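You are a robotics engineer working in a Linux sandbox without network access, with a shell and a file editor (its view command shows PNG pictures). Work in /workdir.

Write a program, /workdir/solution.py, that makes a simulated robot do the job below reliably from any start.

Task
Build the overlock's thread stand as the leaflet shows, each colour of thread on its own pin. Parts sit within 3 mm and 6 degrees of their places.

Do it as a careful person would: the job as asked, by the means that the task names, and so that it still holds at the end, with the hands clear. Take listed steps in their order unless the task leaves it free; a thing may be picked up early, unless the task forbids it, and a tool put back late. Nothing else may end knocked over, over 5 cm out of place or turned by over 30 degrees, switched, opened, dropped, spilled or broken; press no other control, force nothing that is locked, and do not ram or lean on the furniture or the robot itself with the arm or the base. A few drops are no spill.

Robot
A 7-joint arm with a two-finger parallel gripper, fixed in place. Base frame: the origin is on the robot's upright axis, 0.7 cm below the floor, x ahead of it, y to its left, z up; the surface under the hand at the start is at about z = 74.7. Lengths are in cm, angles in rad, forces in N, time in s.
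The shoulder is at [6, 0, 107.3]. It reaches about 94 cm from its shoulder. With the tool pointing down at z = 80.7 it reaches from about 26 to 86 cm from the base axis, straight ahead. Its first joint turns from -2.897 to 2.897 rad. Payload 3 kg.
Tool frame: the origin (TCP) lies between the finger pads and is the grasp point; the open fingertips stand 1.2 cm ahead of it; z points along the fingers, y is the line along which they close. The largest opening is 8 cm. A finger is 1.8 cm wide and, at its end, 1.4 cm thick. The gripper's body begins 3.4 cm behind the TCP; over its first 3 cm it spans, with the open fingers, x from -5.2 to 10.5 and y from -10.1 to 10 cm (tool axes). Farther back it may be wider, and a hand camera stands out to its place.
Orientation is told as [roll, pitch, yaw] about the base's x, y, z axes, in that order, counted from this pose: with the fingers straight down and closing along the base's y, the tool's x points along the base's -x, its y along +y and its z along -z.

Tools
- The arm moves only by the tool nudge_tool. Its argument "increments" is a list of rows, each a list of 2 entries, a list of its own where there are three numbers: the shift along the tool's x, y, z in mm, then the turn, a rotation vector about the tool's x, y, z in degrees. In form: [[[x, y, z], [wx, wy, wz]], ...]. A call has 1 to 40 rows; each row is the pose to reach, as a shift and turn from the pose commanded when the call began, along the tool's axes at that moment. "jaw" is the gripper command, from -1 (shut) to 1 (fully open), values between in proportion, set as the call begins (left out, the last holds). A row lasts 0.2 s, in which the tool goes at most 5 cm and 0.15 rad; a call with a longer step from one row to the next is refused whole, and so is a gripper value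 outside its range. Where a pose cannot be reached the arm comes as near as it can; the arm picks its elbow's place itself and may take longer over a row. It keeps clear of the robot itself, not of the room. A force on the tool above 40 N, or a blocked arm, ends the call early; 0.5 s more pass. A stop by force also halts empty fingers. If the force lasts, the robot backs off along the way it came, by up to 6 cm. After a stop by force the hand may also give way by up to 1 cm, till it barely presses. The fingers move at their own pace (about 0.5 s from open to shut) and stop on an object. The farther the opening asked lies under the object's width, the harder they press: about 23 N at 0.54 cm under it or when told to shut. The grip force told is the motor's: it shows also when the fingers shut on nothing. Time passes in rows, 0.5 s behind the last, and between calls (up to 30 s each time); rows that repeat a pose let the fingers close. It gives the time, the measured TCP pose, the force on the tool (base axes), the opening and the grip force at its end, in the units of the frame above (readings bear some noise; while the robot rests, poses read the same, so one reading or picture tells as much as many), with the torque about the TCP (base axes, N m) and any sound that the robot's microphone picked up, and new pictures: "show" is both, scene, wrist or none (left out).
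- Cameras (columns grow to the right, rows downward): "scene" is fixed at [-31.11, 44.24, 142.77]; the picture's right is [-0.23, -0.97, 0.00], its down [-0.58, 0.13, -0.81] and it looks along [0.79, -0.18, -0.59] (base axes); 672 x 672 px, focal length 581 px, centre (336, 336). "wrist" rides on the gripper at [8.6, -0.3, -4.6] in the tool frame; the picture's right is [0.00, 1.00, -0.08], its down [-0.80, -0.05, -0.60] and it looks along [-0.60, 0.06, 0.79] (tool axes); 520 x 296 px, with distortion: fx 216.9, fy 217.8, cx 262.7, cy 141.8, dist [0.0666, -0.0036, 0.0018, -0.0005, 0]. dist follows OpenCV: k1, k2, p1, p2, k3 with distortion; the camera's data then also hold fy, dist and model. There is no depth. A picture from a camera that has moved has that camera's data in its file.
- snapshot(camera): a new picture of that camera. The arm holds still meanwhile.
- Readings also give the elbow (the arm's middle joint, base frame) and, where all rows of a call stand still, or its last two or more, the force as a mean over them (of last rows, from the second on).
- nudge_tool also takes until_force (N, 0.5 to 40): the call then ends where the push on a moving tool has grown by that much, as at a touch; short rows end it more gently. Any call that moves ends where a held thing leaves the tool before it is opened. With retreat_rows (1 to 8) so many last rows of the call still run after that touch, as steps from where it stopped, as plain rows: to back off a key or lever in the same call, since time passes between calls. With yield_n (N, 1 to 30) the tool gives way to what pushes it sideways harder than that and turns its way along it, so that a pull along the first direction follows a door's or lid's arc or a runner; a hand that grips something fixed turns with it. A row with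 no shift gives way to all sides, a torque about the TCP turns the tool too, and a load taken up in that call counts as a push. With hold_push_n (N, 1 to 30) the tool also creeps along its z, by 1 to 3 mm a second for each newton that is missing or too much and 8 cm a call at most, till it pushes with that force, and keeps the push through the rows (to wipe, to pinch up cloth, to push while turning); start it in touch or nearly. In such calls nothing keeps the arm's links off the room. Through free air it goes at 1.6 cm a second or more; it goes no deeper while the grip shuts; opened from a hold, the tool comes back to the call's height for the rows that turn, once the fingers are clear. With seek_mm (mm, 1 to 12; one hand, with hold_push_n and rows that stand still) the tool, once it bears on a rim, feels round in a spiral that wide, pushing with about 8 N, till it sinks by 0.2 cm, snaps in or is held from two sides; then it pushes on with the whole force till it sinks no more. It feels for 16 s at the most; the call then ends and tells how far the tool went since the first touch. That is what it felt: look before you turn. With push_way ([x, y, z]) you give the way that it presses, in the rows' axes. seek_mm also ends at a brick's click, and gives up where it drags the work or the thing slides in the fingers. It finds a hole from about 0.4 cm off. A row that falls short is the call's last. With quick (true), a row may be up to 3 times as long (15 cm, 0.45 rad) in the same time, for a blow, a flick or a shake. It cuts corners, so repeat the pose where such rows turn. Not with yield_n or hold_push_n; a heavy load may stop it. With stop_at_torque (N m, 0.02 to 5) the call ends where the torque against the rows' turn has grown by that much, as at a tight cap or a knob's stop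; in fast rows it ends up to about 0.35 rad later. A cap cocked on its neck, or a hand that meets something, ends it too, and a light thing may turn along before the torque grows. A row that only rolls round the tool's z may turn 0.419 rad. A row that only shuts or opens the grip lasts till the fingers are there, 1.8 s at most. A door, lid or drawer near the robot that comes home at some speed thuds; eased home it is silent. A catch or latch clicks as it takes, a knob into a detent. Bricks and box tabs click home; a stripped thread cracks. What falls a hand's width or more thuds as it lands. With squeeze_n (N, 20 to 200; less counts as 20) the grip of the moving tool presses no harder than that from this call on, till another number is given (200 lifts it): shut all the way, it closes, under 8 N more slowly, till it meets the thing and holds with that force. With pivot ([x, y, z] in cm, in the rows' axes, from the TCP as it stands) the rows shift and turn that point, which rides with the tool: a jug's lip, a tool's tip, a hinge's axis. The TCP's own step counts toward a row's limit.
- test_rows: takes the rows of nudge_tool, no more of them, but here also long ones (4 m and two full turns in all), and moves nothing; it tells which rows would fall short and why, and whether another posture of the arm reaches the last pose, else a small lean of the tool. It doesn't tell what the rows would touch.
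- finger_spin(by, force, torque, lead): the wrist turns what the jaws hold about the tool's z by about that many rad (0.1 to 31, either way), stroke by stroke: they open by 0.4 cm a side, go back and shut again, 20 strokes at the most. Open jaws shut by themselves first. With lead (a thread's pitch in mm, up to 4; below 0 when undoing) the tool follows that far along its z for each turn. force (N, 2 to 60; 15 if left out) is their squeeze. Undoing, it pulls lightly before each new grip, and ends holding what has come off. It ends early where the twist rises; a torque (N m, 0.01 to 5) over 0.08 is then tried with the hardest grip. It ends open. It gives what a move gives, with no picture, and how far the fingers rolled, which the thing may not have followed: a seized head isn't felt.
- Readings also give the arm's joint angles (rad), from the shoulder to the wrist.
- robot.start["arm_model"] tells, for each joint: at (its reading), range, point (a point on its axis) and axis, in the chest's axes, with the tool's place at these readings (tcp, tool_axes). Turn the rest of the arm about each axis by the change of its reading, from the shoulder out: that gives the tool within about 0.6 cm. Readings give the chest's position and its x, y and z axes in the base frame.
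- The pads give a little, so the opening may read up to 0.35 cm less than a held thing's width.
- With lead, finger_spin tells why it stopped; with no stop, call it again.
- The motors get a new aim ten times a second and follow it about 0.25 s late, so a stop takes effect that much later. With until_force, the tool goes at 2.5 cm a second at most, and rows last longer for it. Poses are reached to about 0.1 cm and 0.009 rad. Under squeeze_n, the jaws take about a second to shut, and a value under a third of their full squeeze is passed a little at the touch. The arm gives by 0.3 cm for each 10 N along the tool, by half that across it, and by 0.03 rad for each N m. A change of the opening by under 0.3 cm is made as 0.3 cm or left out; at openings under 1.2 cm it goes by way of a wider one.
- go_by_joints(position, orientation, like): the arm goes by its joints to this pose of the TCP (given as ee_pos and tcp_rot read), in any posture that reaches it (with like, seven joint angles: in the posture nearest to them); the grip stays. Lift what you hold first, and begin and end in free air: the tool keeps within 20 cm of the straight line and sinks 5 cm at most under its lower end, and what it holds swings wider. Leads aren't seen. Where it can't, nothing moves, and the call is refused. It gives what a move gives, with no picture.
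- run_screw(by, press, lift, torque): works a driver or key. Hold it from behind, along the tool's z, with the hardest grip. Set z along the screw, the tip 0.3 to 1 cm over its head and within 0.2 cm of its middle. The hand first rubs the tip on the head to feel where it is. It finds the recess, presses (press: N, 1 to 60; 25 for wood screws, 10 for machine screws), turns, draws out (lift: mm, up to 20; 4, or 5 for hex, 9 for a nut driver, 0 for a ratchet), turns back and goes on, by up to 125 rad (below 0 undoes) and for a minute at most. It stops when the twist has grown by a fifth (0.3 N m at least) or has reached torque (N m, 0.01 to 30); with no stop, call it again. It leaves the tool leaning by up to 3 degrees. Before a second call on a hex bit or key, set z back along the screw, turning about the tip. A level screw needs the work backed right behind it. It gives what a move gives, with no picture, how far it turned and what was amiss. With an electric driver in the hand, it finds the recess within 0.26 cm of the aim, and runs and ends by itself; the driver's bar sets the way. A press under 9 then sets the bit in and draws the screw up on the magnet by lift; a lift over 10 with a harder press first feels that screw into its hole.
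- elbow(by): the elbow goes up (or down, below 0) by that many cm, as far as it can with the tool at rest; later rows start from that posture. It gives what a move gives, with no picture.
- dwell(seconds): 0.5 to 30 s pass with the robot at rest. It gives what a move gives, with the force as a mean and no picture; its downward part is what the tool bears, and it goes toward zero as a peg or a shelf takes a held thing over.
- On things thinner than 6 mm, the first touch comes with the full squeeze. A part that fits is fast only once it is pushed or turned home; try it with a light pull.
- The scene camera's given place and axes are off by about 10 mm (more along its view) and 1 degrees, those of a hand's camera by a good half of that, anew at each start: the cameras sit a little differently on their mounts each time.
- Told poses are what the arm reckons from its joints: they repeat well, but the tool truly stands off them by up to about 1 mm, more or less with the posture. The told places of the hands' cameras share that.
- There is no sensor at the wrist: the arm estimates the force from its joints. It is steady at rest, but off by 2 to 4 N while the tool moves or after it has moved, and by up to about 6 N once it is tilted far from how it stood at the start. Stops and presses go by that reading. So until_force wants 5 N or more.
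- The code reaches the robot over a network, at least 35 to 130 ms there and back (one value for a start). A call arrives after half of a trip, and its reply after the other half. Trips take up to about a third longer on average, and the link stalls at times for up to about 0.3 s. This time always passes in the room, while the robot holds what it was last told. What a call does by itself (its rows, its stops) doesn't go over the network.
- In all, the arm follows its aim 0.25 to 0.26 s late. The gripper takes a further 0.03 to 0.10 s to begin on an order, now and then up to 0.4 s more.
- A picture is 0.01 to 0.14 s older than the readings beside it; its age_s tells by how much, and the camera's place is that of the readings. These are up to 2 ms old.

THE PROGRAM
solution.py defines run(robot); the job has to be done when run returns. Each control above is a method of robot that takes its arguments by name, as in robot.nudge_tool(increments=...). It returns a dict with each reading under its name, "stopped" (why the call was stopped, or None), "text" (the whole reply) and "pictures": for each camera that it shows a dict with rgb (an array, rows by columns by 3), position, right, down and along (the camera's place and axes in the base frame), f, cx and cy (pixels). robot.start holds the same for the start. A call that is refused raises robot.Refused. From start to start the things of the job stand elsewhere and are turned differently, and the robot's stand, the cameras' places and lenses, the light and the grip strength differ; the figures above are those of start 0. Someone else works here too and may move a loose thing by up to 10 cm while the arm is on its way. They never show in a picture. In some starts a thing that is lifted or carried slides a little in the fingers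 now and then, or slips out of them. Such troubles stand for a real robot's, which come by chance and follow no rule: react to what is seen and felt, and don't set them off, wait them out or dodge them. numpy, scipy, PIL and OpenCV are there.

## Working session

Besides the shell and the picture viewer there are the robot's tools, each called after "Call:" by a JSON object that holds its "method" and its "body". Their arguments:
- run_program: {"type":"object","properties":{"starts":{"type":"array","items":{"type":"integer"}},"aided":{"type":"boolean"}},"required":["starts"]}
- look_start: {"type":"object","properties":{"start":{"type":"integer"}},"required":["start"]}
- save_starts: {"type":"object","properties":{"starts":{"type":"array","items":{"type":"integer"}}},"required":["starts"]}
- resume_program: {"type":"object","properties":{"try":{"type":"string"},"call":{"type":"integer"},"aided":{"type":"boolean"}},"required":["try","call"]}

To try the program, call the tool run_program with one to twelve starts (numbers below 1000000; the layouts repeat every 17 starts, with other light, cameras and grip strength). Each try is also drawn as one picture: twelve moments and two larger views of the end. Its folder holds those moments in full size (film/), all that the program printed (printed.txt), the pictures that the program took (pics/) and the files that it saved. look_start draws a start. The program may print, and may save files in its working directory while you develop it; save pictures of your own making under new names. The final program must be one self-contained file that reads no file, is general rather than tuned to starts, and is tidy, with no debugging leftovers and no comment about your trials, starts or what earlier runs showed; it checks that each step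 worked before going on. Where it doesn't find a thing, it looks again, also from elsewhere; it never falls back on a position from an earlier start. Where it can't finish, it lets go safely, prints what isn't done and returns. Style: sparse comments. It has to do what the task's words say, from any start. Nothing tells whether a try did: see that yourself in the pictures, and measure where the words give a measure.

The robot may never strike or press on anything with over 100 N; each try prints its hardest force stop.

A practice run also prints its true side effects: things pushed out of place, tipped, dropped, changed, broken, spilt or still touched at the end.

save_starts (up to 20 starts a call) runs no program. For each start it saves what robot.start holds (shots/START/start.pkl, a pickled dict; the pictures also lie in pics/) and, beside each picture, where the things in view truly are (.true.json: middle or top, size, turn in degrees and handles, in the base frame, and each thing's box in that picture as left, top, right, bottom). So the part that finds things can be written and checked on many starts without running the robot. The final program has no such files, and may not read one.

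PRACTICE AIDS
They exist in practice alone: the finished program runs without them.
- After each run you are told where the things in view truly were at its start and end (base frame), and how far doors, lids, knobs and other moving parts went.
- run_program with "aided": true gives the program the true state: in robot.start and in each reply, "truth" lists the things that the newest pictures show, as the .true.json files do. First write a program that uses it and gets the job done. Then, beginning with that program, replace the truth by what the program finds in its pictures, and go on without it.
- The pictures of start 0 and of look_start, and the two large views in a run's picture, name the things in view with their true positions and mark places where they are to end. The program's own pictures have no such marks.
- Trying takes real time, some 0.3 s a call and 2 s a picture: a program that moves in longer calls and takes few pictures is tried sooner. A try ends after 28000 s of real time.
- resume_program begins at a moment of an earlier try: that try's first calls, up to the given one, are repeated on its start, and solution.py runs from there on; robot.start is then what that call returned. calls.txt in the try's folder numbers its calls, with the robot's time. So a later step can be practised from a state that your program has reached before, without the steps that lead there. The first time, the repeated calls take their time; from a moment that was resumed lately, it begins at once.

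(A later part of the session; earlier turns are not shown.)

```bash
cd /workdir; cat src/i_job.py
```

```text
# ---------------------------------------------------------------- the job

TABLE_GUESS = 74.5
TRIES = 10
GAP = 0.6
LEAN = 0.33
FEELERS = [np.zeros(3), *circle(0.07, 0, count=3), *-circle(0.15, 0, count=3), *circle(0.27, 0, count=6)]


class Builder:
    def __init__(self, robot):
        self.arm, self.bench = Arm(robot), None
        self.held = self.hold = self.first_hold = self.width = None
        self.mounted, self.lost = {}, []
        self.steps = ["dishes", "adapters", "cones", "mast", "guide arm"]
        scene = robot.start["pictures"]["scene"]
        eye, along = np.array(scene["position"]), np.array(scene["along"])
        self.centre = eye + along * (TABLE_GUESS - eye[2]) / along[2]

    # -- getting about

    def room(self, *without):
        if self.bench is None:
            return Room(self.arm, TABLE_GUESS + 30, [])
        things = [part for part in self.bench.parts if part not in (*without, self.held)]
        return Room(self.arm, self.bench.table, [part.world(part.shape.cloud) for part in things])

    def bearing(self, point):
        return np.arctan2(*(point - self.arm.chain.shoulder)[1::-1])

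    def above(self, stop, rise):
        pose = shifted(stop.pose, UP * rise)
        return Stop(0, pose, self.arm.chain.solve([stop.q], pose[None])[0][0])

    def travel(self, stop):
        arm, room = self.arm, self.room()
        if distance(arm.aim, stop.pose) > 2.5 or np.abs(arm.q - stop.q).max() > 0.3:
            boxes = room.boxes(arm.opening)
            if self.held:
                load = carry(inverse(self.hold), self.held.shape.cloud * self.held.scale)
                boxes.append((load.min(0), load.max(0), 0.3))
            up, across = room.route(Stop(0, arm.aim, arm.q), stop, boxes)
            if distance(arm.aim, up.pose) > 0.3:
                arm.line(up.pose, 3.0)
            arm.swing(across.q)
        if distance(arm.aim, stop.pose) > 0.1 or angle_between(arm.aim, stop.pose) > 0.01:
            arm.line(stop.pose)

    def look_at(self, point, heading, tilt, height):
        """A picture of a point from a height over it, with the hand about so as the room allows."""
        poses = np.array([tool_pose(point, heading + turn, tilt + lean)
                          for turn in np.radians(range(0, 360, 30)) for lean in (0, -0.3, 0.3)])
        sight = poses[:, :3, :3] @ self.arm.sight
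        poses = shifted(poses, sight * height / np.minimum(sight[:, 2:], -0.3) - poses[:, :3, :3] @ self.arm.camera)
        wish = 4 * angle_between(poses[0], poses) ** 2
        for rise in (0, 6, 12):
            q, cost = self.room().rate(shifted(poses, UP * rise), 12, 3)
            i = (cost + wish).argmin()
            if np.isfinite(cost[i]):
                self.travel(Stop(0, shifted(poses[i], UP * rise), q[i]))
                return [self.look()]
        return []

    def look(self):
        view = self.arm.look()
        if self.held:
            self.check_hold(view)
            view.load = self.held.at(self.held.pose)
        return view

    # -- finding the things

    def sweep(self, aside=0.0):
        arm, views = self.arm, []
        for radius, heading, tilt, bearings in ((50, np.pi, 0.4, (-52, -26, 0, 26, 52)),
                                                (92, np.pi, -0.2, (40, 13, -13, -40)),
                                                (72, -1.0, 0.5, (-28, 0, 28))):
            for bearing in self.bearing(self.centre) + aside + np.radians(bearings):
                point = carry(upright([*arm.chain.shoulder[:2], TABLE_GUESS], bearing), (radius, 0, 0))
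                views += self.look_at(point, bearing + heading, tilt, 40 + 10 * tilt)
        return views

    def explore(self):
        arm = self.arm
        arm.line(shifted(arm.aim, UP * max(TABLE_GUESS + 36 - arm.aim[2, 3], 0)), 3.0)
        views, missing = [], "everything"
        for aside in (0, 0.25, -0.25):
            views += self.sweep(aside)
            try:
                bench = Bench(views, self.centre)
            except Trouble:
                continue
            missing = ", ".join(map(str, bench.take_stock(views, self.bearing(self.centre) - np.pi / 2)))
            if not missing:
                break
        else:
            raise Trouble(f"not found: {missing}")
        self.bench, self.base = bench, bench.all(BASE)[0]
        for turn in (-1.6, 2.6):
            views += self.look_at(self.base.middle(), self.bearing(self.base.middle()) + turn, 0.0, 18)
        bench.calibrate([part for part in bench.parts if part.shape is not LEAFLET], views, 2)
        self.threads = self.read(views)

    def read(self, views):
        eye = self.arm.chain.shoulder
        leaflets = [leaflet for leaflet in self.bench.all(LEAFLET) if leaflet.local(eye)[1] < 0]
        leaflets.sort(key=lambda leaflet: distance(leaflet.pose, self.base.pose))
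        for turn, leaflet in itertools.product((0, 0.4, -0.4), leaflets):
            point = leaflet.world(carry(PAGE, PAGE_CONES.mean((0, 1))))
            views = views + self.look_at(point, yaw_of(leaflet.pose) - np.pi / 2 + turn, -0.2, 18)
            threads = read_leaflet(leaflet, views)
            if threads:
                return threads
        raise Trouble("the leaflet can't be read")

    def seen(self, part, view, spread):
        """Refits a part that should lie within about `spread` of where it was; tells whether it is there."""
        before = part.pose
        turn = spread / 2 if part.shape is MAST and part.stands() else spread / np.ptp(part.shape.cloud, axis=0).max()
        credit = self.bench.credit(part, [view], freedom=(spread, spread, 0, 0, 0, turn, 0), slide=3 + int(8 * spread))
        trace("seen", part, round(credit, 2), (part.pose - before)[:2, 3], check=part)  # DEV
        if credit < SURE:
            part.pose = before
        self.bring_along(part, before)
        return credit >= SURE

    def confirm(self, part, view):
        """Whether a part is where it should be; if the view doesn't show that, others are taken."""
        point = part.middle()
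        more = (self.look_at(point, self.bearing(point) + turn, 0.3, 25) for turn in (np.pi, -1.8))
        return any(self.seen(part, view, 0.2) for views in itertools.chain([[view]], more) for view in views)

    def bring_along(self, carrier, before):
        if carrier is self.base:
            for part in self.mounted:
                part.pose = carrier.pose @ inverse(before) @ part.pose

    def loose(self):
        return [part for part in self.bench.parts if part.shape.grips and part not in self.mounted]

    def miss(self, part):
        print(f"The {part} is not where it should be.")
        self.bench.parts.remove(part)
        self.lost.append(part)

    def look_round(self, view, centre):
        """Notes the neighbours of a part that should show plainly in a view and don't."""
        for part in self.loose():
            if part is not centre and np.linalg.norm(part.middle() - view.eye) < 35:
                before = part.pose
                if Sighting(part, view, self.bench.parts).share > 0.7 and not self.seen(part, view, 0.3):
                    self.miss(part)
                part.pose = before

    def search(self, part):
        """Finds a lost part: close to where it was last known first, then all over the table."""
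        bench, views, around = self.bench, [], part.middle()
        around[2] = bench.table
        for turns, aside in (((np.pi, -2.0, -0.8), 0), ((0.5, 2.2), 0), ((), 0), ((), 0.25)):
            for turn in turns:
                views += self.look_at(around, self.bearing(around) + turn, 0.25, 32)
            if not turns:
                views += self.sweep(aside)
            survey = bench.survey(views, around, 24) if turns else bench.survey(views)
            pose = bench.find_again(part, survey, self.mounted if part is self.base else ())
            if pose is not None:
                before, part.pose = part.pose, pose
                bench.parts.append(part)
                self.lost.remove(part)
                return self.bring_along(part, before)
        raise DeadEnd(f"the {part} is nowhere to be seen")

    # -- handling

    def pick(self, grasp):
        """Takes a part; tells False if that has to be planned anew as things lie elsewhere."""
        arm, part = self.arm, grasp.part
        planned = part.pose
        self.travel(self.above(grasp.stop, HOVER))
        arm.jaws(grasp.opening)
        view = self.look()
        if not self.seen(part, view, 0.6):
            self.miss(part)
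        self.look_round(view, part)
        if self.lost or distance(part.pose, planned) > 0.6 or angle_between(part.pose, planned) > 0.1:
            return False
        hover = shifted(part.pose @ inverse(planned) @ grasp.stop.pose, UP * HOVER)
        arm.line(hover)
        width = grasp.grip.width * part.scale
        if arm.lower(HOVER, 0.5, 12) < 0.3:
            arm.jaws(0)
        trace("grip", part, round(arm.opening - width, 2), round(grasp.cost, 1), "tilt", round(np.degrees(np.arcsin(arm.pose[2, 0]))))  # DEV
        if not -0.7 < arm.opening - width < 0.4:
            arm.jaws(grasp.opening)
            arm.line(hover)
            raise Trouble(f"the grip on the {part} failed")
        hold = inverse(part.pose) @ arm.pose
        off_centre = carry(inverse(hold), np.array(grasp.grip.point) * part.scale)[1]
        self.held, self.width = part, width
        self.hold = self.first_hold = hold @ rigid((0, off_centre, 0))
        arm.line(hover, 1.0)
        return True

    def check_hold(self, view):
        """Measures how the held part sits in the fingers, where it may have slid or turned."""
        part, tool = self.held, view.tool
        if self.arm.opening < self.width / 2:
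            raise Trouble("the grip was lost")
        part.pose = tool @ inverse(self.first_hold)
        slid = [part.at(tool @ rigid(turn=(0, turn, 0)) @ inverse(self.hold)) for turn in np.arange(-0.6, 0.61, 0.1)]
        still = fit(part, [view], (), (0.05, 0.04, 0.05, 0.003, 0.01, 0.003, 0), tool)
        credits = [fit(guess, [view], (), (0.6, 0.04, 0.6, 0.005, 0.1, 0.005, 0), tool, 22) for guess in slid]
        if max(credits) > still + 0.15:
            part.pose = slid[np.argmax(credits)].pose
            self.first_hold = inverse(part.pose) @ tool
        trace("hold", part, round(still, 2), round(max(credits), 2), "SLID" * bool(max(credits) > still + 0.15), check=part)  # DEV
        self.hold = inverse(part.pose) @ tool

    def aligned(self, seat, rise=0.0):
        """The tool's pose that has the held part on its seat, or that far over it."""
        poses = seat.pose @ self.held.shape.spins @ self.hold
        return shifted(poses[angle_between(self.arm.aim, poses).argmin()], UP * rise)

    def approach(self, seat):
        """Brings the held part over its seat with both freshly measured; tells how far it is to slide."""
        arm, part = self.arm, self.held
        for attempt in range(5):
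            turns = angle_between(arm.aim, seat.pose @ part.shape.spins @ self.hold)
            stop = self.room().landing(part, self.hold, self.width, seat, 0.3 * (turns > 0.13))
            if np.isinf(stop.cost):
                raise Trouble(f"there is no room to set the {part} down")
            short = round(stop.pose[2, 3] - (seat.pose @ self.hold)[2, 3], 2) if seat.slide else 0
            self.travel(self.above(stop, seat.depth - short + 4))
            view = self.look()
            if seat.carrier and not attempt and not self.confirm(seat.carrier, view):
                self.miss(seat.carrier)
                self.search(seat.carrier)
            aligned = self.aligned(seat, seat.depth + 4)
            if distance(aligned, arm.aim) < 0.3 and angle_between(aligned, arm.aim) < 0.05:
                return short
        raise Trouble(f"the {part} won't come into line")

    def hover(self, seat, aside):
        """Holds the part just over its seat's mouth."""
        for _ in range(4):
            self.arm.line(shifted(self.aligned(seat, seat.depth + GAP), aside), 0.8)
            self.look()
            if distance(shifted(self.aligned(seat, seat.depth + GAP), aside), self.arm.aim) < 0.08:
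                break

    def lean_in(self, seat):
        """Starts a square joint: a corner goes in first, is drawn against the walls and is set upright."""
        arm, room = self.arm, self.room()
        mouth = shifted(arm.aim, -UP * GAP)
        ways = circle(1, 0, count=8)[1::2] @ seat.pose[:3, :3].T
        poses = np.array([seat.tipped(mouth, way, LEAN) for way in ways])
        q, reached = arm.chain.solve([arm.q] * len(ways), poses, 12)
        reached &= room.slack(poses, room.boxes(arm.opening)[:-4]).min(1) > 0
        if not reached.any():
            return arm.lower(GAP, 0.2, 8)
        way = ways[np.where(reached, arm.chain.strain(q) + ways @ seat.pose[:3, 1], np.inf).argmin()]
        # The mast's top gives way by its play, so the guide arm has to be drawn farther.
        first, last = (-0.3, 0.3) if seat.square > 0 else (0.3, -0.75)
        arm.path([shifted(seat.tipped(mouth, way, share * LEAN), UP * GAP + share * first * way)
                  for share in np.linspace(0.1, 1, 10)])
        sunk = 0.5 - arm.lower(GAP + 0.5, 0.08, 7)
        trace("lean", way, round(sunk, 2), arm.force, bool(arm.stopped))  # DEV
        stages = np.vstack([np.linspace((LEAN, first), (LEAN, last), 9), np.linspace((LEAN, last), (0, last), 15)])
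        arm.path([shifted(seat.tipped(mouth, way, angle), draw * way - UP * sunk) for angle, draw in stages])

    def enter(self, seat, feeler):
        """Starts the held part on its seat; tells whether it went in."""
        arm = self.arm
        self.hover(seat, feeler)
        mouth = arm.aim[2, 3] - GAP
        if seat.square:
            self.lean_in(seat)
        stir = 0.12 if feeler.any() and not seat.square else 0
        stuck = arm.lower(arm.aim[2, 3] - mouth + 1.0, 0.06 if stir else 0.2, 12, stir)
        trace("enter", self.held, round(stuck, 2), arm.force, feeler)  # DEV
        if stuck < 0.3 and seat.square:
            arm.line(self.aligned(seat, self.height(seat)), 0.1)
        return stuck < 0.3

    def height(self, seat):
        return self.arm.aim[2, 3] - self.aligned(seat)[2, 3]

    def sink(self, seat, short):
        """Takes the held part down till it is `short` of its seat; tells whether it got there."""
        arm = self.arm
        if self.height(seat) - short > 0.5:
            arm.lower(self.height(seat) - short - 0.3, 0.5, 14)
        arm.lower(np.clip(self.height(seat) - short, 0, 1) + (0.05 if short else 0.5), 0.12, 7)
        self.look()
        goal = self.aligned(seat, short)
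        trace("down", self.held, round(short, 2), (arm.pose - goal)[:3, 3], round(angle_between(arm.pose, goal), 3), arm.force)  # DEV
        return abs(arm.pose[2, 3] - goal[2, 3]) < 0.35 and angle_between(arm.pose, goal) < 0.1

    def put(self, seat):
        arm = self.arm
        short = self.approach(seat)
        for feeler in FEELERS:
            if (not seat.carrier or self.enter(seat, feeler)) and self.sink(seat, short):
                arm.line(shifted(arm.aim, UP * (arm.pose[2, 3] - arm.aim[2, 3] - 0.05)), 0.2)
                return self.let_go(seat.pose, max(seat.depth - short + 3, 7))
            arm.line(shifted(arm.aim, UP * (seat.depth + GAP - self.height(seat))), 0.5)
            if not seat.carrier:
                self.hover(seat, feeler)
        raise Trouble(f"the {self.held} won't go onto its place")

    def let_go(self, pose, rise):
        self.held.pose, self.held = pose, None
        self.arm.jaws(self.width + 1.2)
        self.arm.line(shifted(self.arm.aim, UP * rise))

    def move(self, grasp):
        """Takes a part to its seat; tells whether it is seen there afterwards."""
        if not self.pick(grasp):
            return False
        part = grasp.part
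        try:
            self.put(grasp.seat)
        except Trouble:
            if self.still_held():
                raise
            if np.linalg.norm((part.pose - grasp.seat.pose)[:2, 3]) > 1:
                self.miss(part)
                return False
            part.pose = grasp.seat.pose
        if part.shape is GUIDE and grasp.seat.carrier:
            part.pose = part.pose @ SAG
        if self.confirm(part, self.look()):
            return True
        self.miss(part)
        return False

    def still_held(self):
        if self.held:
            self.arm.jaws(0)
            if self.arm.opening < self.width / 2:
                print(f"The {self.held} has slipped out.")
                self.let_go(self.arm.pose @ inverse(self.hold), 7)
        return self.held is not None

    # -- making room

    def parking(self, part, seat=None):
        """How to move a part to a clear spot from which it can go on to its seat, or at least be stood up."""
        room = self.room(part)
        if np.isinf(room.grasp(part).cost):
            return None
        for clearing in room.clearings(part, self.bench.spots):
            parked, grasp = part.at(clearing.pose), room.grasp(part, clearing)
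            onward = seat if parked.stands() else next(room.clearings(parked, self.bench.spots))
            if np.isfinite(grasp.cost) and np.isfinite(room.grasp(parked, onward).cost):
                return grasp
        return None

    def make_room(self, seats):
        """Brings one of the parts to where it is easy to take, or else moves aside what is in its way."""
        for grasp in filter(None, itertools.starmap(self.parking, seats.items())):
            return self.move(grasp)
        for count, part in itertools.product((1, 2), seats):
            near = sorted(self.loose(), key=lambda other: np.linalg.norm(other.middle() - part.middle()))[1:6]
            for blockers in itertools.combinations(sorted(near, key=lambda other: other.shape.height), count):
                if np.isfinite(self.room(part, *blockers).grasp(part).cost):
                    for grasp in filter(None, map(self.parking, blockers)):
                        return self.move(grasp)
        raise DeadEnd(f"the {part} can't be reached")

    def set_down(self):
        """Puts whatever is still held on a clear spot of the table."""
        if self.still_held():
            part, room = self.held, self.room()
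            for seat in room.clearings(part, self.bench.spots):
                if np.isfinite(room.landing(part, self.hold, self.width, seat).cost):
                    return self.put(seat)
            raise Trouble(f"there is no room for the {part}")

    def withdraw(self):
        """Leaves the hand empty and high over the table."""
        arm = self.arm
        try:
            self.set_down()
        except Trouble:
            if self.still_held():
                arm.lower(arm.aim[2, 3] - self.bench.table, 1.0, 8)
                self.let_go(arm.pose @ inverse(self.hold), 7)
        arm.line(shifted(arm.aim, UP * np.clip(TABLE_GUESS + 40 - arm.aim[2, 3], 0, 25)))

    # -- building

    def install(self, seats):
        """Puts the easiest of some parts on its seat, and gives that part."""
        for _ in range(TRIES):
            try:
                self.set_down()
                while self.lost:
                    self.search(self.lost[0])
                best = None
                for part in sorted(seats, key=lambda part: np.linalg.norm(part.middle() - self.arm.chain.shoulder)):
                    if best is None or best.cost > 3.5:
                        grasp = self.room(part).grasp(part, seats[part])
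                        best = grasp if best is None or grasp.cost < best.cost else best
                if np.isinf(best.cost):
                    self.make_room(seats)
                elif self.move(best):
                    self.mounted[best.part] = best.seat
                    return best.part
            except Trouble as trouble:
                print(f"Trying again, as {trouble}.")
        raise DeadEnd("a step took too many tries")

    def hemmed_in(self, seats):
        """Those of some parts that would be harder to take once the others are on their seats."""
        hemmed = {}
        for part, seat in seats.items():
            room = self.room(*seats)
            cost = room.grasp(part).cost
            room.clouds += [np.float32(other.at(seats[other].pose).world(other.shape.cloud))
                            for other in seats if other is not part]
            if room.grasp(part).cost > cost + 1:
                hemmed[part] = seat
        return hemmed

    def build(self):
        self.explore()
        bench, base = self.bench, self.base
        print("The leaflet shows:", ", ".join(self.threads))
        for shape, height, slide in ((DISH, PLATE_TOP, 4), (ADAPTER, PLATE_TOP + DISH_FLOOR, 4),
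                                     (CONE, PLATE_TOP + DISH_FLOOR, 2)):
            pins = [Seat(base, upright((*pin, height)), PIN_TOP - height, slide) for pin in PINS]
            for pin in pins:
                seats = {part: pins[self.threads.index(part.colour)] if shape is CONE else pin
                         for part in bench.all(shape) if part not in self.mounted}
                self.install(shape is CONE and self.hemmed_in(seats) or seats)
            self.steps.pop(0)
        socket = Seat(base, upright((*SOCKET, PLATE_TOP)), SOCKET_TOP - PLATE_TOP, square=0.7)
        tenon = Seat(base, upright((*SOCKET, PLATE_TOP + MAST_SHOULDER)), MAST_TOP - MAST_SHOULDER, square=-0.45)
        for shape, seat in ((MAST, socket), (GUIDE, tenon)):
            self.install({bench.all(shape)[0]: seat})
            self.steps.pop(0)
        self.inspect()

    def inspect(self):
        """A last look at the parts that can still be seen."""
        point = self.base.middle()
        views = self.look_at(point, self.bearing(point) + np.pi, 0.3, 36) or [self.look()]
        for part in self.mounted:
            if part.shape in (CONE, GUIDE) and not self.confirm(part, views[0]):
                self.steps.append(str(part))
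        if self.steps:
            raise DeadEnd("not everything has stayed in its place")


def run(robot):
    builder = Builder(robot)
    try:
        builder.build()
        print("The thread stand is built.")
    except (Trouble, DeadEnd) as trouble:
        print(f"Stopped, as {trouble}. Not done: {', '.join(builder.steps)}.")
    try:
        builder.withdraw()
    except Trouble as trouble:
        print(f"The hand may not be clear, as {trouble}.")
```

```bash
cd /workdir; cat src/h_plan.py src/g_arm.py
```

```text
# ---------------------------------------------------------------- planning

# Boxes round the hand in the tool's axes: the low corner, the high corner and the margin to keep.
HAND = [((-2.6, -10.3, -10), (2.6, 10.3, -3.4), 0.4), ((-5.3, -2.4, -8.5), (-2.5, 2.4, -3.4), 0.5),
        ((2.5, -2, -10), (9, 2, -6), 0.6), ((-4.5, -9.5, -16), (4.5, 10, -10), 0.8),
        ((-5.3, -5.3, -27), (5.3, 5.3, -12), 0.8)]
FOREARM = ((-7, -12, -7), (7, 12, 40), 1.0)
TILTS = np.radians([0, 12, -12, 22, -20, 33, -33, 45, -45, 56, -52, 68, -68, 86, -86, 105, -110])
HOVER = 8.0

Stop = collections.namedtuple("Stop", "cost pose q")
Grasp = collections.namedtuple("Grasp", "cost part seat grip opening stop")


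class Seat:
    """A place on a carrier, or on the table if there is none.

    A part enters it from `depth` above and may be left to slide the last stretch. `square` is half
    the width of a square joint, counted below zero where the part brings the hole."""

    def __init__(self, carrier, place, depth=0.0, slide=0.0, square=0.0):
        scale = carrier.scale if carrier else 1
        self.carrier, self.place = carrier, shifted(place, place[:3, 3] * (scale - 1))
        self.depth, self.slide, self.square = depth * scale, slide, square * scale

    @property
    def pose(self):
        return self.carrier.pose @ self.place if self.carrier else self.place

    def tipped(self, pose, way, angle):
        """A pose that is tipped over the corner of the joint's mouth that lies this way."""
        corner = self.pose[:3, 3] + UP * self.depth + way * abs(self.square) * np.sqrt(2)
        return rigid(corner, np.cross(UP, way) * angle) @ shifted(pose, -corner)


class Room:
    """Tells how much room the arm has among some things on the table."""

    def __init__(self, arm, table, clouds):
        self.chain, self.table = arm.chain, table
        self.camera = (arm.camera + (-1.3, -1.7, -3), arm.camera + (2.3, 1.7, 1.1), 0.6)
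        self.clouds = [np.float32(cloud) for cloud in clouds]

    def boxes(self, opening):
        half = opening / 2
        boxes = HAND + [self.camera]
        for thick, z0, z1, margin in ((1.5, -1.0, 1.2, 0.15), (2.9, -3.4, -1.0, 0.3)):
            boxes += [((-0.9, y, z0), (0.9, y + thick, z1), margin) for y in (half, -half - thick)]
        return boxes

    def forearms(self, q):
        _, points, axes = self.chain.forward(q)
        frames = np.tile(np.eye(4), (len(q), 1, 1))
        frames[:, :3] = np.stack([np.cross(axes[:, 4], axes[:, 5]), axes[:, 5], -axes[:, 4], points[:, 5]], -1)
        return frames

    def slack(self, frames, boxes):
        """For each frame, how far its boxes stay from the table and from each thing, beyond their margins."""
        corners = [np.array(list(itertools.product(*zip(low, high)))) for low, high, _ in boxes]
        corners = np.einsum("nij,bcj->nbci", frames[:, :3, :3], corners) + frames[:, None, None, :3, 3]
        slack = np.full((len(frames), 1 + len(self.clouds)), 8.0)
        slack[:, 0] = (corners[..., 2].min(2) - [margin for *_, margin in boxes]).min(1) - self.table
        least, most = corners.min((0, 1, 2)) - 8, corners.max((0, 1, 2)) + 8
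        back = np.float32(inverse(frames))
        for k, cloud in enumerate(self.clouds, 1):
            points = cloud[((cloud > least) & (cloud < most)).all(1)]
            local = back[:, :3, :3] @ points.T + back[:, :3, 3:]
            for low, high, margin in boxes if len(points) else ():
                outside = np.maximum(np.float32(low)[:, None] - local, local - np.float32(high)[:, None])
                slack[:, k] = np.minimum(slack[:, k], outside.max(1).min(1) - margin)
        return slack

    def rate(self, poses, opening, rise):
        """A posture and a cost for each pose that the tool is to reach from `rise` above it."""
        q, cost = np.zeros((len(poses), 7)), np.full(len(poses), np.inf)
        slack = self.slack(poses, self.boxes(opening))
        free = slack.min(1) >= 0
        if free.any():
            q[free], strain = self.chain.postures(poses[free])
            above, reached = self.chain.solve(q[free], shifted(poses[free], UP * rise))
            slack = np.minimum(slack[free], self.slack(self.forearms(q[free]), [FOREARM]))
            total = (strain + self.chain.strain(above)) / 2 + 1.5 * np.exp(-slack[:, 1:] / 1.2).sum(1)
            total += 3 * (1 + poses[free, 2, 2]) + 30 * poses[free, 2, 1] ** 2
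            cost[free] = np.where(reached & (slack.min(1) >= 0), total, np.inf)
        return q, cost

    def route(self, start, goal, boxes):
        """The lowest roomy way between two stops: straight up, across by the joints and straight down.

        Gives the two stops at the top."""
        best, least = None, np.inf
        for height in np.arange(12, 62, 4):
            tops = [self.lifted(stop, self.table + height, boxes) for stop in (start, goal)]
            if None in tops:
                continue
            count = int(np.abs((tops[1].q - tops[0].q) * [4, 4, 3, 3, 1, 1, 1]).max() / 0.2) + 2
            q = np.linspace(tops[0].q, tops[1].q, count)
            slack = min(self.slack(self.chain.forward(q)[0], boxes).min(), self.slack(self.forearms(q), [FOREARM]).min())
            cost = height / 10 + 20 * np.exp(-slack / 1.2)
            if slack > 1 and cost < least:
                best, least = tops, cost
            if least < height / 10 + 0.4:
                break
        if best is None:
            raise Trouble("there is no clear way")
        return best

    def lifted(self, stop, height, boxes):
        """The stop at a height over another, drawn toward the robot if that is out of reach."""
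        inward = unit((self.chain.shoulder - stop.pose[:3, 3]) * [1, 1, 0])
        for pull in (0, 2, 4, 7, 11):
            shift = UP * max(height - stop.pose[2, 3], 0) + inward * pull
            leg = np.array([shifted(stop.pose, shift * share) for share in np.linspace(0, 1, 9)])
            q, reached = self.chain.solve([stop.q], leg[-1:], 12)
            if reached[0]:
                slack = self.slack(leg, boxes).min(1) if pull else np.zeros(1)
                return Stop(0, leg[-1], q[0]) if slack.min() > min(slack[0], 0.5) - 0.2 else None
        return None

    def landing(self, part, hold, width, seat, bias=0.0):
        """The easiest stop to let go of a part on a seat, held with the tool at `hold` in its axes."""
        opening = min(width + 1.2, 8.0)
        poses = seat.pose @ part.shape.spins @ hold
        short = np.zeros(len(poses))
        while seat.slide:
            slack = self.slack(shifted(poses, short[:, None] * UP), self.boxes(opening)).min(1)
            tight = (slack < 0) & (short < seat.slide)
            if not tight.any():
                break
            short[tight] += 0.1 - slack[tight]
        poses = shifted(poses, short[:, None] * UP)
        q, cost = self.rate(poses, opening, seat.depth + 4)
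        cost += 0.3 * short + bias
        return Stop(cost.min(), poses[cost.argmin()], q[cost.argmin()])

    def grasp(self, part, seat=None):
        """The easiest way to take a part, such that it can be set on the seat."""
        best = Grasp(np.inf, part, seat, None, None, None)
        itself = copy.copy(self)
        itself.table, itself.clouds = -np.inf, [np.float32(part.shape.cloud * part.scale)]
        for grip, tilt in itertools.product(part.shape.grips, TILTS):
            # Fitting takes a firm grip, and a camera that doesn't hang too low to see the stand.
            if seat and seat.carrier and not (grip.firm and tilt > -0.4):
                continue
            width, cost = grip.width * part.scale, grip.cost + 1.5 * abs(tilt)
            hold = tool_pose(np.array(grip.point) * part.scale, grip.heading, tilt)
            if cost > best.cost or itself.slack(hold[None], HAND + [self.camera]).min() < 0:
                continue
            poses = part.pose @ part.shape.spins @ hold
            poses = shifted(poses, UP * np.clip(0.08 - self.slack(poses, self.boxes(width)[-4:])[:, :1], 0, 0.9))
            for spare in (2.4, 1.0):
                opening = min(width + spare, 8.0)
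                q, costs = self.rate(poses, opening, HOVER)
                i = costs.argmin()
                total = cost + costs[i] + (2.4 - spare)
                if seat and total < best.cost:
                    hold = inverse(part.pose @ part.shape.spins[i]) @ poses[i]
                    total += self.landing(part, hold, width, seat).cost
                if total < best.cost:
                    best = Grasp(total, part, seat, grip, opening, Stop(0, poses[i], q[i]))
                if np.isfinite(costs[i]):
                    break
        return best

    def clearings(self, part, spots):
        """Roomy seats for a part on the table, within easy reach; upright ones come first."""
        things, table = KDTree(np.vstack(self.clouds)[:, :2]), KDTree(spots[:, :2])
        spots = spots[abs(np.linalg.norm((spots - self.chain.shoulder)[:, :2], axis=1) - 56) < 12]
        worth = np.minimum(things.query(spots[:, :2])[0], 16) - 0.06 * np.linalg.norm(spots - part.middle(), axis=1)
        chosen = []
        for _ in range(4):
            chosen.append(spots[worth.argmax()])
            worth[np.linalg.norm(spots - chosen[-1], axis=1) < 9] = -np.inf
        for rest, spot in itertools.product(part.shape.rests, chosen):
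            bearing = np.arctan2(*(spot - self.chain.shoulder)[1::-1])
            for turn in (0,) if part.shape.turns > 1 and rest[2, 2] > 0.9 else (-np.pi / 2, np.pi, np.pi / 2):
                pose = part.resting(rest, spot, bearing + turn)
                ground = part.at(pose).world(part.shape.cloud)[:, :2]
                if things.query(ground)[0].min() > 2.5 and table.query(ground)[0].max() < 5:
                    yield Seat(None, pose)


# ---------------------------------------------------------------- moving

HAND_DOWN = np.diag([-1.0, 1, -1, 1])


class Arm:
    """The robot's controls in terms of poses, with its latest readings."""

    def __init__(self, robot):
        self.robot, self.chain, self.mount = robot, Chain(robot.start), np.eye(4)
        self.note(robot.start)
        self.aim = self.pose
        picture = robot.start["pictures"]["wrist"]
        self.camera = carry(inverse(self.pose), picture["position"])
        self.sight = np.array(picture["along"]) @ self.pose[:3, :3]

    def note(self, reply):
        self.pose = rigid(reply["ee_pos"], Rotation.from_euler("xyz", reply["tcp_rot"]).as_rotvec()) @ HAND_DOWN
        self.q, self.opening = np.array(reply["joint angles"]), reply["gripper_width"]
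        self.force, self.stopped = np.array(reply["wrist_force"]), reply.get("stopped")
        return reply

    def call(self, control, **arguments):
        try:
            return self.note(control(**arguments))
        except self.robot.Refused as refusal:
            raise Trouble(f"a move was refused ({refusal})") from refusal

    def follow(self, poses, **options):
        steps = inverse(self.aim) @ np.array(poses)
        rows = np.stack([10 * steps[:, :3, 3], Rotation.from_matrix(steps[:, :3, :3]).as_rotvec(degrees=True)], 1)
        return self.call(self.robot.nudge_tool, increments=rows.tolist(), **options)

    def arrive(self, goal):
        if self.stopped or distance(self.pose, goal) > 1.0:
            self.aim = self.pose
            raise Trouble("the arm was held up")
        self.aim = goal

    def steps(self, goal, pace):
        count = min(40, int(max(distance(self.aim, goal) / pace, angle_between(self.aim, goal) / 0.08)) + 1)
        return [blend(self.aim, goal, (i + 1) / count) for i in range(count)]

    def line(self, goal, pace=1.5):
        """Goes straight to the goal, by at most `pace` a row."""
        self.path(self.steps(goal, pace))

    def path(self, poses):
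        self.follow(poses)
        self.arrive(poses[-1])

    def lower(self, depth, pace, force, stir=0.0):
        """Goes down, in small circles if it stirs, till it touches; tells how far short it stayed."""
        goal, opening = shifted(self.aim, -UP * depth), self.opening
        poses = np.array(self.steps(goal, pace))
        poses[:-1, :3, 3] += np.resize(circle(stir, 0, count=6), (len(poses) - 1, 3))
        self.follow(poses, until_force=force)
        shorts = self.pose[2, 3] - poses[:, 2, 3]
        reached = abs(shorts).argmin()
        self.aim = shifted(poses[reached], UP * shorts[reached]) if self.stopped else goal
        if self.opening < opening / 2:
            raise Trouble("the grip was lost")
        return shorts[-1]

    def swing(self, q):
        count = int(np.abs((q - self.q) * [1, 1, 1, 1, 0.6, 0.6, 0.3]).max() / 0.9) + 1
        postures = np.linspace(self.q, q, count + 1)[1:]
        for posture, pose in zip(postures, self.chain.forward(postures)[0]):
            angles = Rotation.from_matrix((pose @ HAND_DOWN)[:3, :3]).as_euler("xyz")
            self.call(self.robot.go_by_joints, position=pose[:3, 3].tolist(), orientation=angles.tolist(),
                      like=posture.tolist())
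            self.arrive(pose)

    def jaws(self, width):
        self.follow([self.aim], jaw=float(np.clip(width / 4 - 1, -1, 1)))

    def look(self):
        picture = self.follow([self.aim], show="wrist")["pictures"]["wrist"]
        return View(picture, self.mount, self.pose, self.opening)
```

```bash
cd /workdir; cat src/a_head.py src/b_chain.py src/c_shapes.py src/d_dims.py
```

```text
"""Builds the overlock's thread stand as its leaflet shows. Lengths are in cm, angles in rad."""
import collections
import copy
import itertools

import cv2
import numpy as np
from scipy import ndimage
from scipy.spatial import KDTree
from scipy.spatial.transform import Rotation

UP = np.array([0.0, 0.0, 1.0])


class Trouble(Exception):
    """A step did not work, and may be tried again."""


class DeadEnd(Exception):
    """The job can't be finished."""


# ---------------------------------------------------------------- poses

def unit(v):
    return v / (np.linalg.norm(v, axis=-1, keepdims=True) + 1e-12)


def wrap(angle, period=2 * np.pi):
    return (angle + period / 2) % period - period / 2


def rigid(shift=(0, 0, 0), turn=(0, 0, 0)):
    pose = np.eye(4)
    pose[:3, :3] = cv2.Rodrigues(np.array(turn, float))[0]
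    pose[:3, 3] = shift
    return pose


def upright(position, yaw=0.0):
    return rigid(position, (0, 0, yaw))


def inverse(pose):
    return np.linalg.inv(pose)


def carry(pose, points):
    return np.asarray(points, float) @ pose[:3, :3].T + pose[:3, 3]


def shifted(pose, shift):
    pose = pose.copy()
    pose[..., :3, 3] += shift
    return pose


def yaw_of(pose):
    return np.arctan2(pose[..., 1, 0], pose[..., 0, 0])


def turn_between(a, b):
    """The rotation vector, in base axes, that takes pose a to pose b."""
    return Rotation.from_matrix(b[..., :3, :3] @ np.swapaxes(a[..., :3, :3], -1, -2)).as_rotvec()


def blend(a, b, share):
    pose = rigid(turn=turn_between(a, b) * share) @ a
    pose[:3, 3] = a[:3, 3] + share * (b[:3, 3] - a[:3, 3])
    return pose


def distance(a, b):
    return np.linalg.norm(a[..., :3, 3] - b[..., :3, 3], axis=-1)


def angle_between(a, b):
    return np.linalg.norm(turn_between(a, b), axis=-1)


def tool_pose(position, heading, tilt=0.0):
    """The camera's side faces the heading, and the fingers lean that way by the tilt."""
    return upright(position, heading) @ rigid(turn=(0, -tilt, 0)) @ np.diag([1.0, -1, -1, 1])


# ---------------------------------------------------------------- the arm

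class Chain:
    """Kinematics for many postures at once."""

    def __init__(self, start):
        model = start["arm_model"]
        chest = np.eye(4)
        chest[:3, :3], chest[:3, 3] = np.transpose(start["chest axes"]), start["chest position"]
        self.at = np.array(model["at"])
        self.low, self.high = np.transpose(model["range"])
        self.points = carry(chest, model["point"])
        self.axes = unit(np.array(model["axis"]) @ chest[:3, :3].T)
        turn = Rotation.from_matrix(np.transpose(model["tool_axes"])).as_rotvec()
        self.tool = chest @ rigid(model["tcp"], turn)
        self.shoulder = self.points[1]
        self.skews = np.cross(np.eye(3), self.axes[:, None])

    def forward(self, q):
        """The tool's poses, and the joints' points and axes."""
        pose = np.tile(np.eye(4), (len(q), 1, 1))
        points, axes = np.empty((2, len(q), 7, 3))
        for i, (point, axis, skew) in enumerate(zip(self.points, self.axes, self.skews)):
            points[:, i] = pose[:, :3, :3] @ point + pose[:, :3, 3]
            axes[:, i] = pose[:, :3, :3] @ axis
            angle = (q[:, i] - self.at[i])[:, None, None]
            step = np.tile(np.eye(4), (len(q), 1, 1))
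            step[:, :3, :3] += np.sin(angle) * skew + (1 - np.cos(angle)) * (skew @ skew)
            step[:, :3, 3] = point - step[:, :3, :3] @ point
            pose = pose @ step
        return pose @ self.tool, points, axes

    def cramp(self, q):
        """How far each joint is into the last stretch of its range, with a sign."""
        return np.maximum(q - self.high + 0.45, 0) - np.maximum(self.low + 0.45 - q, 0)

    def strain(self, q):
        return 0.5 * q[:, 2] ** 2 + 0.1 * q[:, 4] ** 2 + 6 * (self.cramp(q) ** 2).sum(1)

    def solve(self, q, goals, steps=8, easing=0):
        """Postures for the goals and which of them get there; the first steps also ease them."""
        q = np.array(q, float)
        for step in range(steps + easing + 1):
            pose, points, axes = self.forward(q)
            error = np.hstack([(goals[:, :3, 3] - pose[:, :3, 3]) / 50, turn_between(pose, goals)])
            if step == steps + easing:
                break
            jac = np.concatenate([np.cross(axes, pose[:, None, :3, 3] - points) / 50, axes], 2)
            wish = np.zeros_like(q)
            if step < easing:
                wish = -0.9 * self.cramp(q) - q * [0, 0, 0.25, 0, 0.05, 0, 0]
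            rest = error - np.einsum("nj,njk->nk", wish, jac)
            gram = jac.transpose(0, 2, 1) @ jac + 2e-4 * np.eye(6)
            move = wish + (jac @ np.linalg.solve(gram, rest[..., None]))[..., 0]
            move /= np.maximum(1, np.abs(move).max(1, keepdims=True) / 0.35)
            q = np.clip(q + move, self.low + 0.06, self.high - 0.06)
            q[:, 3] = np.maximum(q[:, 3], 0.6)
        return q, np.abs(error).max(1) < 1e-3

    def postures(self, goals):
        """An easy, elbow-up posture for each goal, and its strain (infinite if there is none)."""
        bearing = np.arctan2(*(goals[:, 1::-1, 3] - self.shoulder[1::-1]).T)
        middle = (self.low[6] + self.high[6]) / 2
        heading = np.arctan2(goals[:, 0, 1], -goals[:, 1, 1])
        seeds = np.tile([0, 0.4, 0, 1.8, 0, 0.8, 0], (len(goals), 1))
        seeds[:, 0] = bearing
        seeds[:, 6] = middle + wrap(bearing - heading - np.pi - middle)
        q, reached = self.solve(seeds, goals, easing=22)
        return q, np.where(reached, self.strain(q), np.inf)


# ---------------------------------------------------------------- the parts' shapes

class Solid:
    """A convex body between two similar outlines at two heights."""

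    def __init__(self, lower, upper):
        self.lower, self.upper = lower, upper
        sides = unit(np.cross(np.roll(lower, -1, 0) - lower, upper - lower))
        self.normals = np.vstack([sides, -UP, UP])
        self.offsets = (self.normals * np.vstack([lower, lower[0], upper[0]])).sum(1)
        self.corners = np.vstack([lower, upper])
        self.middle = self.corners.mean(0)
        self.radius = np.linalg.norm(self.corners - self.middle, axis=1).max()

    def hides(self, points, eye, swell=-0.03):
        slope = (eye - points) @ self.normals.T
        slope[np.abs(slope) < 1e-9] = 1e-9
        crossing = (self.offsets + swell - points @ self.normals.T) / slope
        enter = np.where(slope < 0, crossing, 0).max(1, initial=0)
        return enter < np.where(slope > 0, crossing, 1).min(1, initial=1)

    def surface(self):
        """Points on its sides and top."""
        gap = np.clip(np.ptp(self.corners, axis=0).min() / 6, 1.1, 2.5)

        def spread(a, b):
            return np.linspace(a, b, int(np.linalg.norm(b - a, axis=-1).max() / gap) + 2)

        if len(self.lower) > 4:
            every = 1 if np.ptp(self.lower[:, 0]) > 2 else 4
            return spread(self.lower[::every], self.upper[::every]).reshape(-1, 3)
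        faces = [self.upper] + [(self.lower[i - 1], self.lower[i], self.upper[i], self.upper[i - 1]) for i in range(4)]
        points = np.vstack([spread(*ends) for a, b, c, d in faces for ends in spread(np.array([a, d]), np.array([b, c]))])
        return np.unique(points.round(3), axis=0)


def circle(radius, z, x=0.0, y=0.0, count=16):
    angle = np.arange(count) * 2 * np.pi / count
    return np.column_stack([x + radius * np.cos(angle), y + radius * np.sin(angle), np.full(count, z)])


def oblong(length, width, z, x=0.0, y=0.0):
    return np.array([[-1, -1, 0], [1, -1, 0], [1, 1, 0], [-1, 1, 0]]) * [length / 2, width / 2, 0] + [x, y, z]


def box(length, width, z0, z1, x=0.0, y=0.0):
    return Solid(oblong(length, width, z0, x, y), oblong(length, width, z1, x, y))


def taper(r0, z0, r1, z1, x=0.0, y=0.0):
    return Solid(circle(r0, z0, x, y), circle(r1, z1, x, y))


# A point on an edge: the way into its face, that face's normal, the normal of a face that must
# be turned away, whether its face is lighter (1) or darker (-1) than what lies beyond, its rounding.
EDGE = np.dtype([("point", float, 3), ("tangent", float, 3), ("inward", float, 3),
                 ("face", float, 3), ("back", float, 3), ("shade", float), ("radius", float)])


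EDGE = np.dtype(EDGE.descr + [("group", int)])  # DEV
def edge(points, inward, face, shade=0, back=(0, 0, 0)):
    rows = np.zeros(len(points), EDGE)
    rows["point"], rows["inward"], rows["face"] = points, inward, face
    rows["tangent"] = np.cross(rows["inward"], rows["face"])
    rows["back"], rows["shade"] = back, shade
    rows["group"] = 99  # DEV
    return rows


def between(a, b, gap):
    count = max(3, int(np.linalg.norm(b - a) / gap))
    return a + (b - a) * np.linspace(0, 1, count + 2)[1:-1, None]


def round_edge(radius, z, shade, count, x=0.0, y=0.0, hole=False):
    points = circle(radius, z, x, y, count)
    return edge(points, unit([x, y, z] - points) * (-1 if hole else 1), UP, shade)


def brink(points, outward, below, above, shade=0):
    """A level edge, where it is part of the outline; its two faces look up by these many degrees."""
    a, b = (outward * np.cos(angle) + UP * np.sin(angle) for angle in np.radians([below, above]))
    return np.hstack([edge(points, unit(np.cross(face, np.cross(face, back))), face, shade, back)
                      for face, back in ((a, b), (b, a))])


def round_brink(radius, z, below, above, shade, count):
    return brink(circle(radius, z, count=count), circle(1, 0, count=count), below, above, shade)


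def square_edge(corners, shade, gap, sides=range(4), hole=False):
    pairs = [(corners[i], corners[(i + 1) % 4]) for i in sides]
    return np.hstack([edge(between(a, b, gap), np.cross(UP, unit(b - a)) * (-1 if hole else 1), UP, shade)
                      for a, b in pairs])


def square_foot(corners, gap):
    return np.hstack([brink(between(a, b, gap), np.cross(unit(b - a), UP), -90, 0)
                      for a, b in zip(corners, np.roll(corners, -1, 0))])


def slab_edges(length, width, top, radius, gap):
    """The rounded top edges of a dark slab: its far outline, and where its near sides turn dark."""
    rows = []
    corners = oblong(length - 2 * radius, width - 2 * radius, top - radius)
    for a, b in zip(corners, np.roll(corners, -1, 0)):
        out = np.cross(unit(b - a), UP)
        near = between(a, b, 2 * gap) + radius * (0.15 * out + 0.75 * UP)
        rows += [edge(near, -out, UP, 1, -out), edge(between(a, b, gap), -out, UP, -1, out)]
        rows[-1]["radius"] = radius
    return np.hstack(rows)


def post_edges(width, z0, z1, gap, x=0.0, y=0.0):
    """The upright edges of a square post, where they are part of its outline."""
    rows = []
    for sx, sy in itertools.product((-1, 1), repeat=2):
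        foot = np.array([x + sx * width / 2, y + sy * width / 2, z0])
        a, b = np.array([sx, 0, 0]), np.array([0, sy, 0])
        points = between(foot, foot + UP * (z1 - z0), gap)
        rows += [edge(points, -b, a, back=b), edge(points, -a, b, back=a)]
    return np.hstack(rows)


ROUND = 24
Grip = collections.namedtuple("Grip", "point heading width cost firm", defaults=[True])


class Shape:
    """A kind of part at its nominal size, standing on z = 0; it looks the same in so many turns."""

    def __init__(self, name, tones, solids, edges, flanks=(), turns=1, grips=(), topples=()):
        self.name, self.tones, self.solids, self.flanks = name, tones, solids, flanks
        self.turns, self.grips = turns, grips
        self.spins = np.array([upright((0, 0, 0), 2 * np.pi * k / turns) for k in range(turns)])
        self.edges = np.hstack(edges)
        self.edges["group"] = np.hstack([np.full(len(e), i) for i, e in enumerate(edges)])  # DEV
        self.cloud = np.vstack([solid.surface() for solid in solids])
        self.height = self.cloud[:, 2].max()
        rests = [rigid(turn=(0, np.radians(angle), 0)) for angle in (0, *topples)]
        self.rests = [shifted(rest, -UP * carry(rest, self.cloud)[:, 2].min()) for rest in rests]

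    def outline(self, eye):
        """The edges that face an eye, with the outlines of the round flanks."""
        sight = unit(eye - self.edges["point"])
        facing = (sight * self.edges["face"]).sum(1) > np.where(self.edges["back"].any(1), 0, 0.1)
        edges = self.edges.copy()
        across = unit(np.cross(sight, edges["tangent"]))
        edges["point"] -= across * (np.sign((across * edges["inward"]).sum(1)) * edges["radius"])[:, None]
        rows = [edges[facing & ((sight * edges["back"]).sum(1) <= 0)]]
        for r0, z0, r1, z1, x, y, shade, count in self.flanks:
            slope = (r1 - r0) / (z1 - z0)
            cosine = (r0 + slope * (eye[2] - z0)) / (np.hypot(eye[0] - x, eye[1] - y) + 1e-9)
            for side in (-1, 1) if abs(cosine) < 0.8 else ():
                angle = np.arctan2(eye[1] - y, eye[0] - x) + side * np.arccos(cosine)
                out = np.array([np.cos(angle), np.sin(angle), 0])
                points = between(out * r0 + [x, y, z0], out * r1 + [x, y, z1], (z1 - z0) / count)
                rows.append(edge(points, -out, UP, shade))
                rows[-1]["tangent"] = unit(points[-1] - points[0])
        return np.hstack(rows)



PLATE_TOP, PIN_TOP, SOCKET_TOP = 1.4, 8.4, 4.2
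PINS = [(x, -1.85) for x in (-11.7, -3.9, 3.9, 11.7)]
SOCKET = (0.0, 3.93)
STEM = SOCKET[1] - PINS[0][1]
DISH_FLOOR, MAST_SHOULDER, MAST_TOP, BLOCK_FLOOR = 0.4, 19.1, 21.2, 0.8

# A tone is the lightness, redness and blueness of a thing against the table, on a log scale.
THREADS = {"yellow": (-0.55, 0.42, -0.85), "red": (-1.05, 1.25, 0.25),
           "blue": (-1.1, -0.2, 0.55), "white": (0.0, 0.09, 0.04)}

BASE = Shape(
    "base", {None: (-0.33, 0.015, 0.06)},
    [box(31.6, 11.4, 0, PLATE_TOP), box(2.6, 2.6, PLATE_TOP, SOCKET_TOP, *SOCKET)]
    + [taper(0.35, PLATE_TOP, 0.35, PIN_TOP, *pin) for pin in PINS],
    [slab_edges(31.7, 11.5, PLATE_TOP - 0.1, 0.3, 0.7),
     square_edge(oblong(2.6, 2.6, SOCKET_TOP, *SOCKET), 0, 0.4),
     square_edge(oblong(1.56, 1.56, SOCKET_TOP, *SOCKET), 1, 0.25, hole=True)],
    [(0.35, PLATE_TOP + 0.4, 0.35, PIN_TOP - 0.5, *pin, 0, 10) for pin in PINS])
DISH = Shape(
    "dish", {None: (0.5, 0.09, 0.06)},
    [taper(2.9, 0, 2.9, 1.0)],
    [round_edge(2.91, 1.02, 1, 36), round_edge(2.62, 1.0, 1, 36, hole=True),
     round_edge(0.42, DISH_FLOOR, 1, 12, hole=True), round_brink(2.84, 0, -90, 0, 0, 24)],
    turns=ROUND, grips=[Grip((0, 0, 1.0), 0, 5.75, 0)])
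ADAPTER = Shape(
    "adapter", {None: (-1.4, 0.06, 0.07)},
    [taper(1.4, 0, 1.12, 4.0)],
    [round_edge(0.43, 4.0, 1, 20, hole=True),
     round_brink(1.35, 0, -90, 4, -1, 14), round_brink(1.05, 3.88, 4, 90, -1, 14)],
    [(1.43, 0, 1.16, 4.0, 0, 0, -1, 12)],
    turns=ROUND, grips=[Grip((0, 0, 3.1), 0, 2.5, 0), Grip((0, 0, 3.9), 0, 2.4, 0.5)], topples=[94])
CONE = Shape(
    "cone", THREADS,
    [taper(1.75, 0, 1.2, 9.5), taper(1.9, 0.7, 2.4, 1.5), taper(2.4, 1.5, 1.9, 8.2)],
    [round_edge(1.26, 9.5, 1, 24), round_edge(0.92, 9.5, 1, 24, hole=True),
     round_brink(2.34, 1.36, -32, 4, 0, 24), round_brink(1.75, 0, -90, 4, 0, 20)],
    [(2.4, 1.5, 1.9, 8.2, 0, 0, 0, 16)],
    turns=ROUND, grips=[Grip((0, 0, 7.3), 0, 4.0, 0), Grip((0, 0, 5.0), 0, 4.3, 1)], topples=[94])
MAST = Shape(
    "mast", {None: (-0.55, 0.06, -0.04)},
    [box(1.4, 1.4, 0, MAST_SHOULDER), box(0.9, 0.9, MAST_SHOULDER, MAST_TOP)],
    [post_edges(1.36, 0, MAST_SHOULDER, 0.6), post_edges(0.87, MAST_SHOULDER, MAST_TOP, 0.3),
     square_edge(oblong(1.36, 1.36, MAST_SHOULDER), 0, 0.3), square_foot(oblong(1.36, 1.36, 0), 0.12),
     square_edge(oblong(0.87, 0.87, MAST_TOP), 0, 0.2)],
    turns=4, grips=[Grip((0, 0, 18.5), 0, 1.4, 0), Grip((0, 0, 14.0), 0, 1.4, 1)], topples=[90])
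GUIDE = Shape(
    "guide arm", {None: (0.12, 0.05, 0.12)},
    [box(25.6, 1.6, 0, 1.0, 0, -STEM), box(1.2, STEM, 0, 1.0, 0, -STEM / 2), box(2.2, 2.2, 0, 2.0)],
    [square_edge(oblong(25.6, 1.6, 1.0, 0, -STEM), 0, 0.9, (0, 2)),
     square_edge(oblong(25.6, 1.6, 1.0, 0, -STEM), 0, 0.4, (1, 3)),
     square_edge(oblong(1.13, 3.8, 1.0, 0, -3.0), 0, 0.5, (1, 3)),
     square_edge(oblong(2.15, 2.15, 2.0), 0, 0.4),
     square_edge(oblong(1.04, 1.04, 2.0), 1, 0.25, hole=True)]
    + [round_edge(0.3, 1.12, 1, 8, x, -STEM, hole=True) for x, _ in PINS],
    grips=[Grip((0, y, 1.0), side * np.pi / 2, width, cost, y == 0)
           for y, width, cost in ((0, 2.2, 1), (-3.3, 1.2, 0)) for side in (-1, 1)]
    + [Grip((x, -STEM, 1.0), heading, 1.6, 2, False) for x in (-2, 2) for heading in (0, np.pi)])
# The guide arm's weight takes up the play in both square joints.
SAG = rigid((0, -0.5, -0.05), (0.07, 0, 0))
BLOCK = Shape(
    "mast's block", {None: (-0.3, 0.23, -0.18)},
    [box(7, 7, 0, 2.8)], [square_edge(oblong(6.95, 6.95, 2.8), 0, 0.6)], turns=4)

# The leaflet's page: x runs along its lines and y up its slope.
PAGE = rigid((0, -9.8, 0), (np.radians(60), 0, 0))
PAGE_CORNERS = carry(PAGE, oblong(41.6, 29.85, 0, 0, 15.45))
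PAGE_CONES = np.array([[(x + 1.93 * i, y - 0.43 * i, 0) for i in range(4)] for x, y in ((11.8, 21.2), (1.8, 7.25))])
LEAFLET = Shape(
    "leaflet", {None: (0.35, 0.09, 0.06)},
    [Solid(oblong(41.6, 19.4, 0, 0, -0.15), oblong(41.6, 0.4, 26.3, 0, 5.5))],
    [edge(between(a, b, 1.5), np.cross(PAGE[:3, 2], unit(b - a)), PAGE[:3, 2] * side)
     for i, (a, b) in enumerate(zip(PAGE_CORNERS, np.roll(PAGE_CORNERS, -1, 0))) for side in (1, -1) if i or side > 0]
    + [edge(between(a, b, 1.5), np.cross(UP, unit(b - a)), UP, 0, PAGE[:3, 2])
       for a, b in itertools.pairwise(oblong(41.6, 12, 0.3, 0, 3.55)[[1, 2, 3, 0]])])
```

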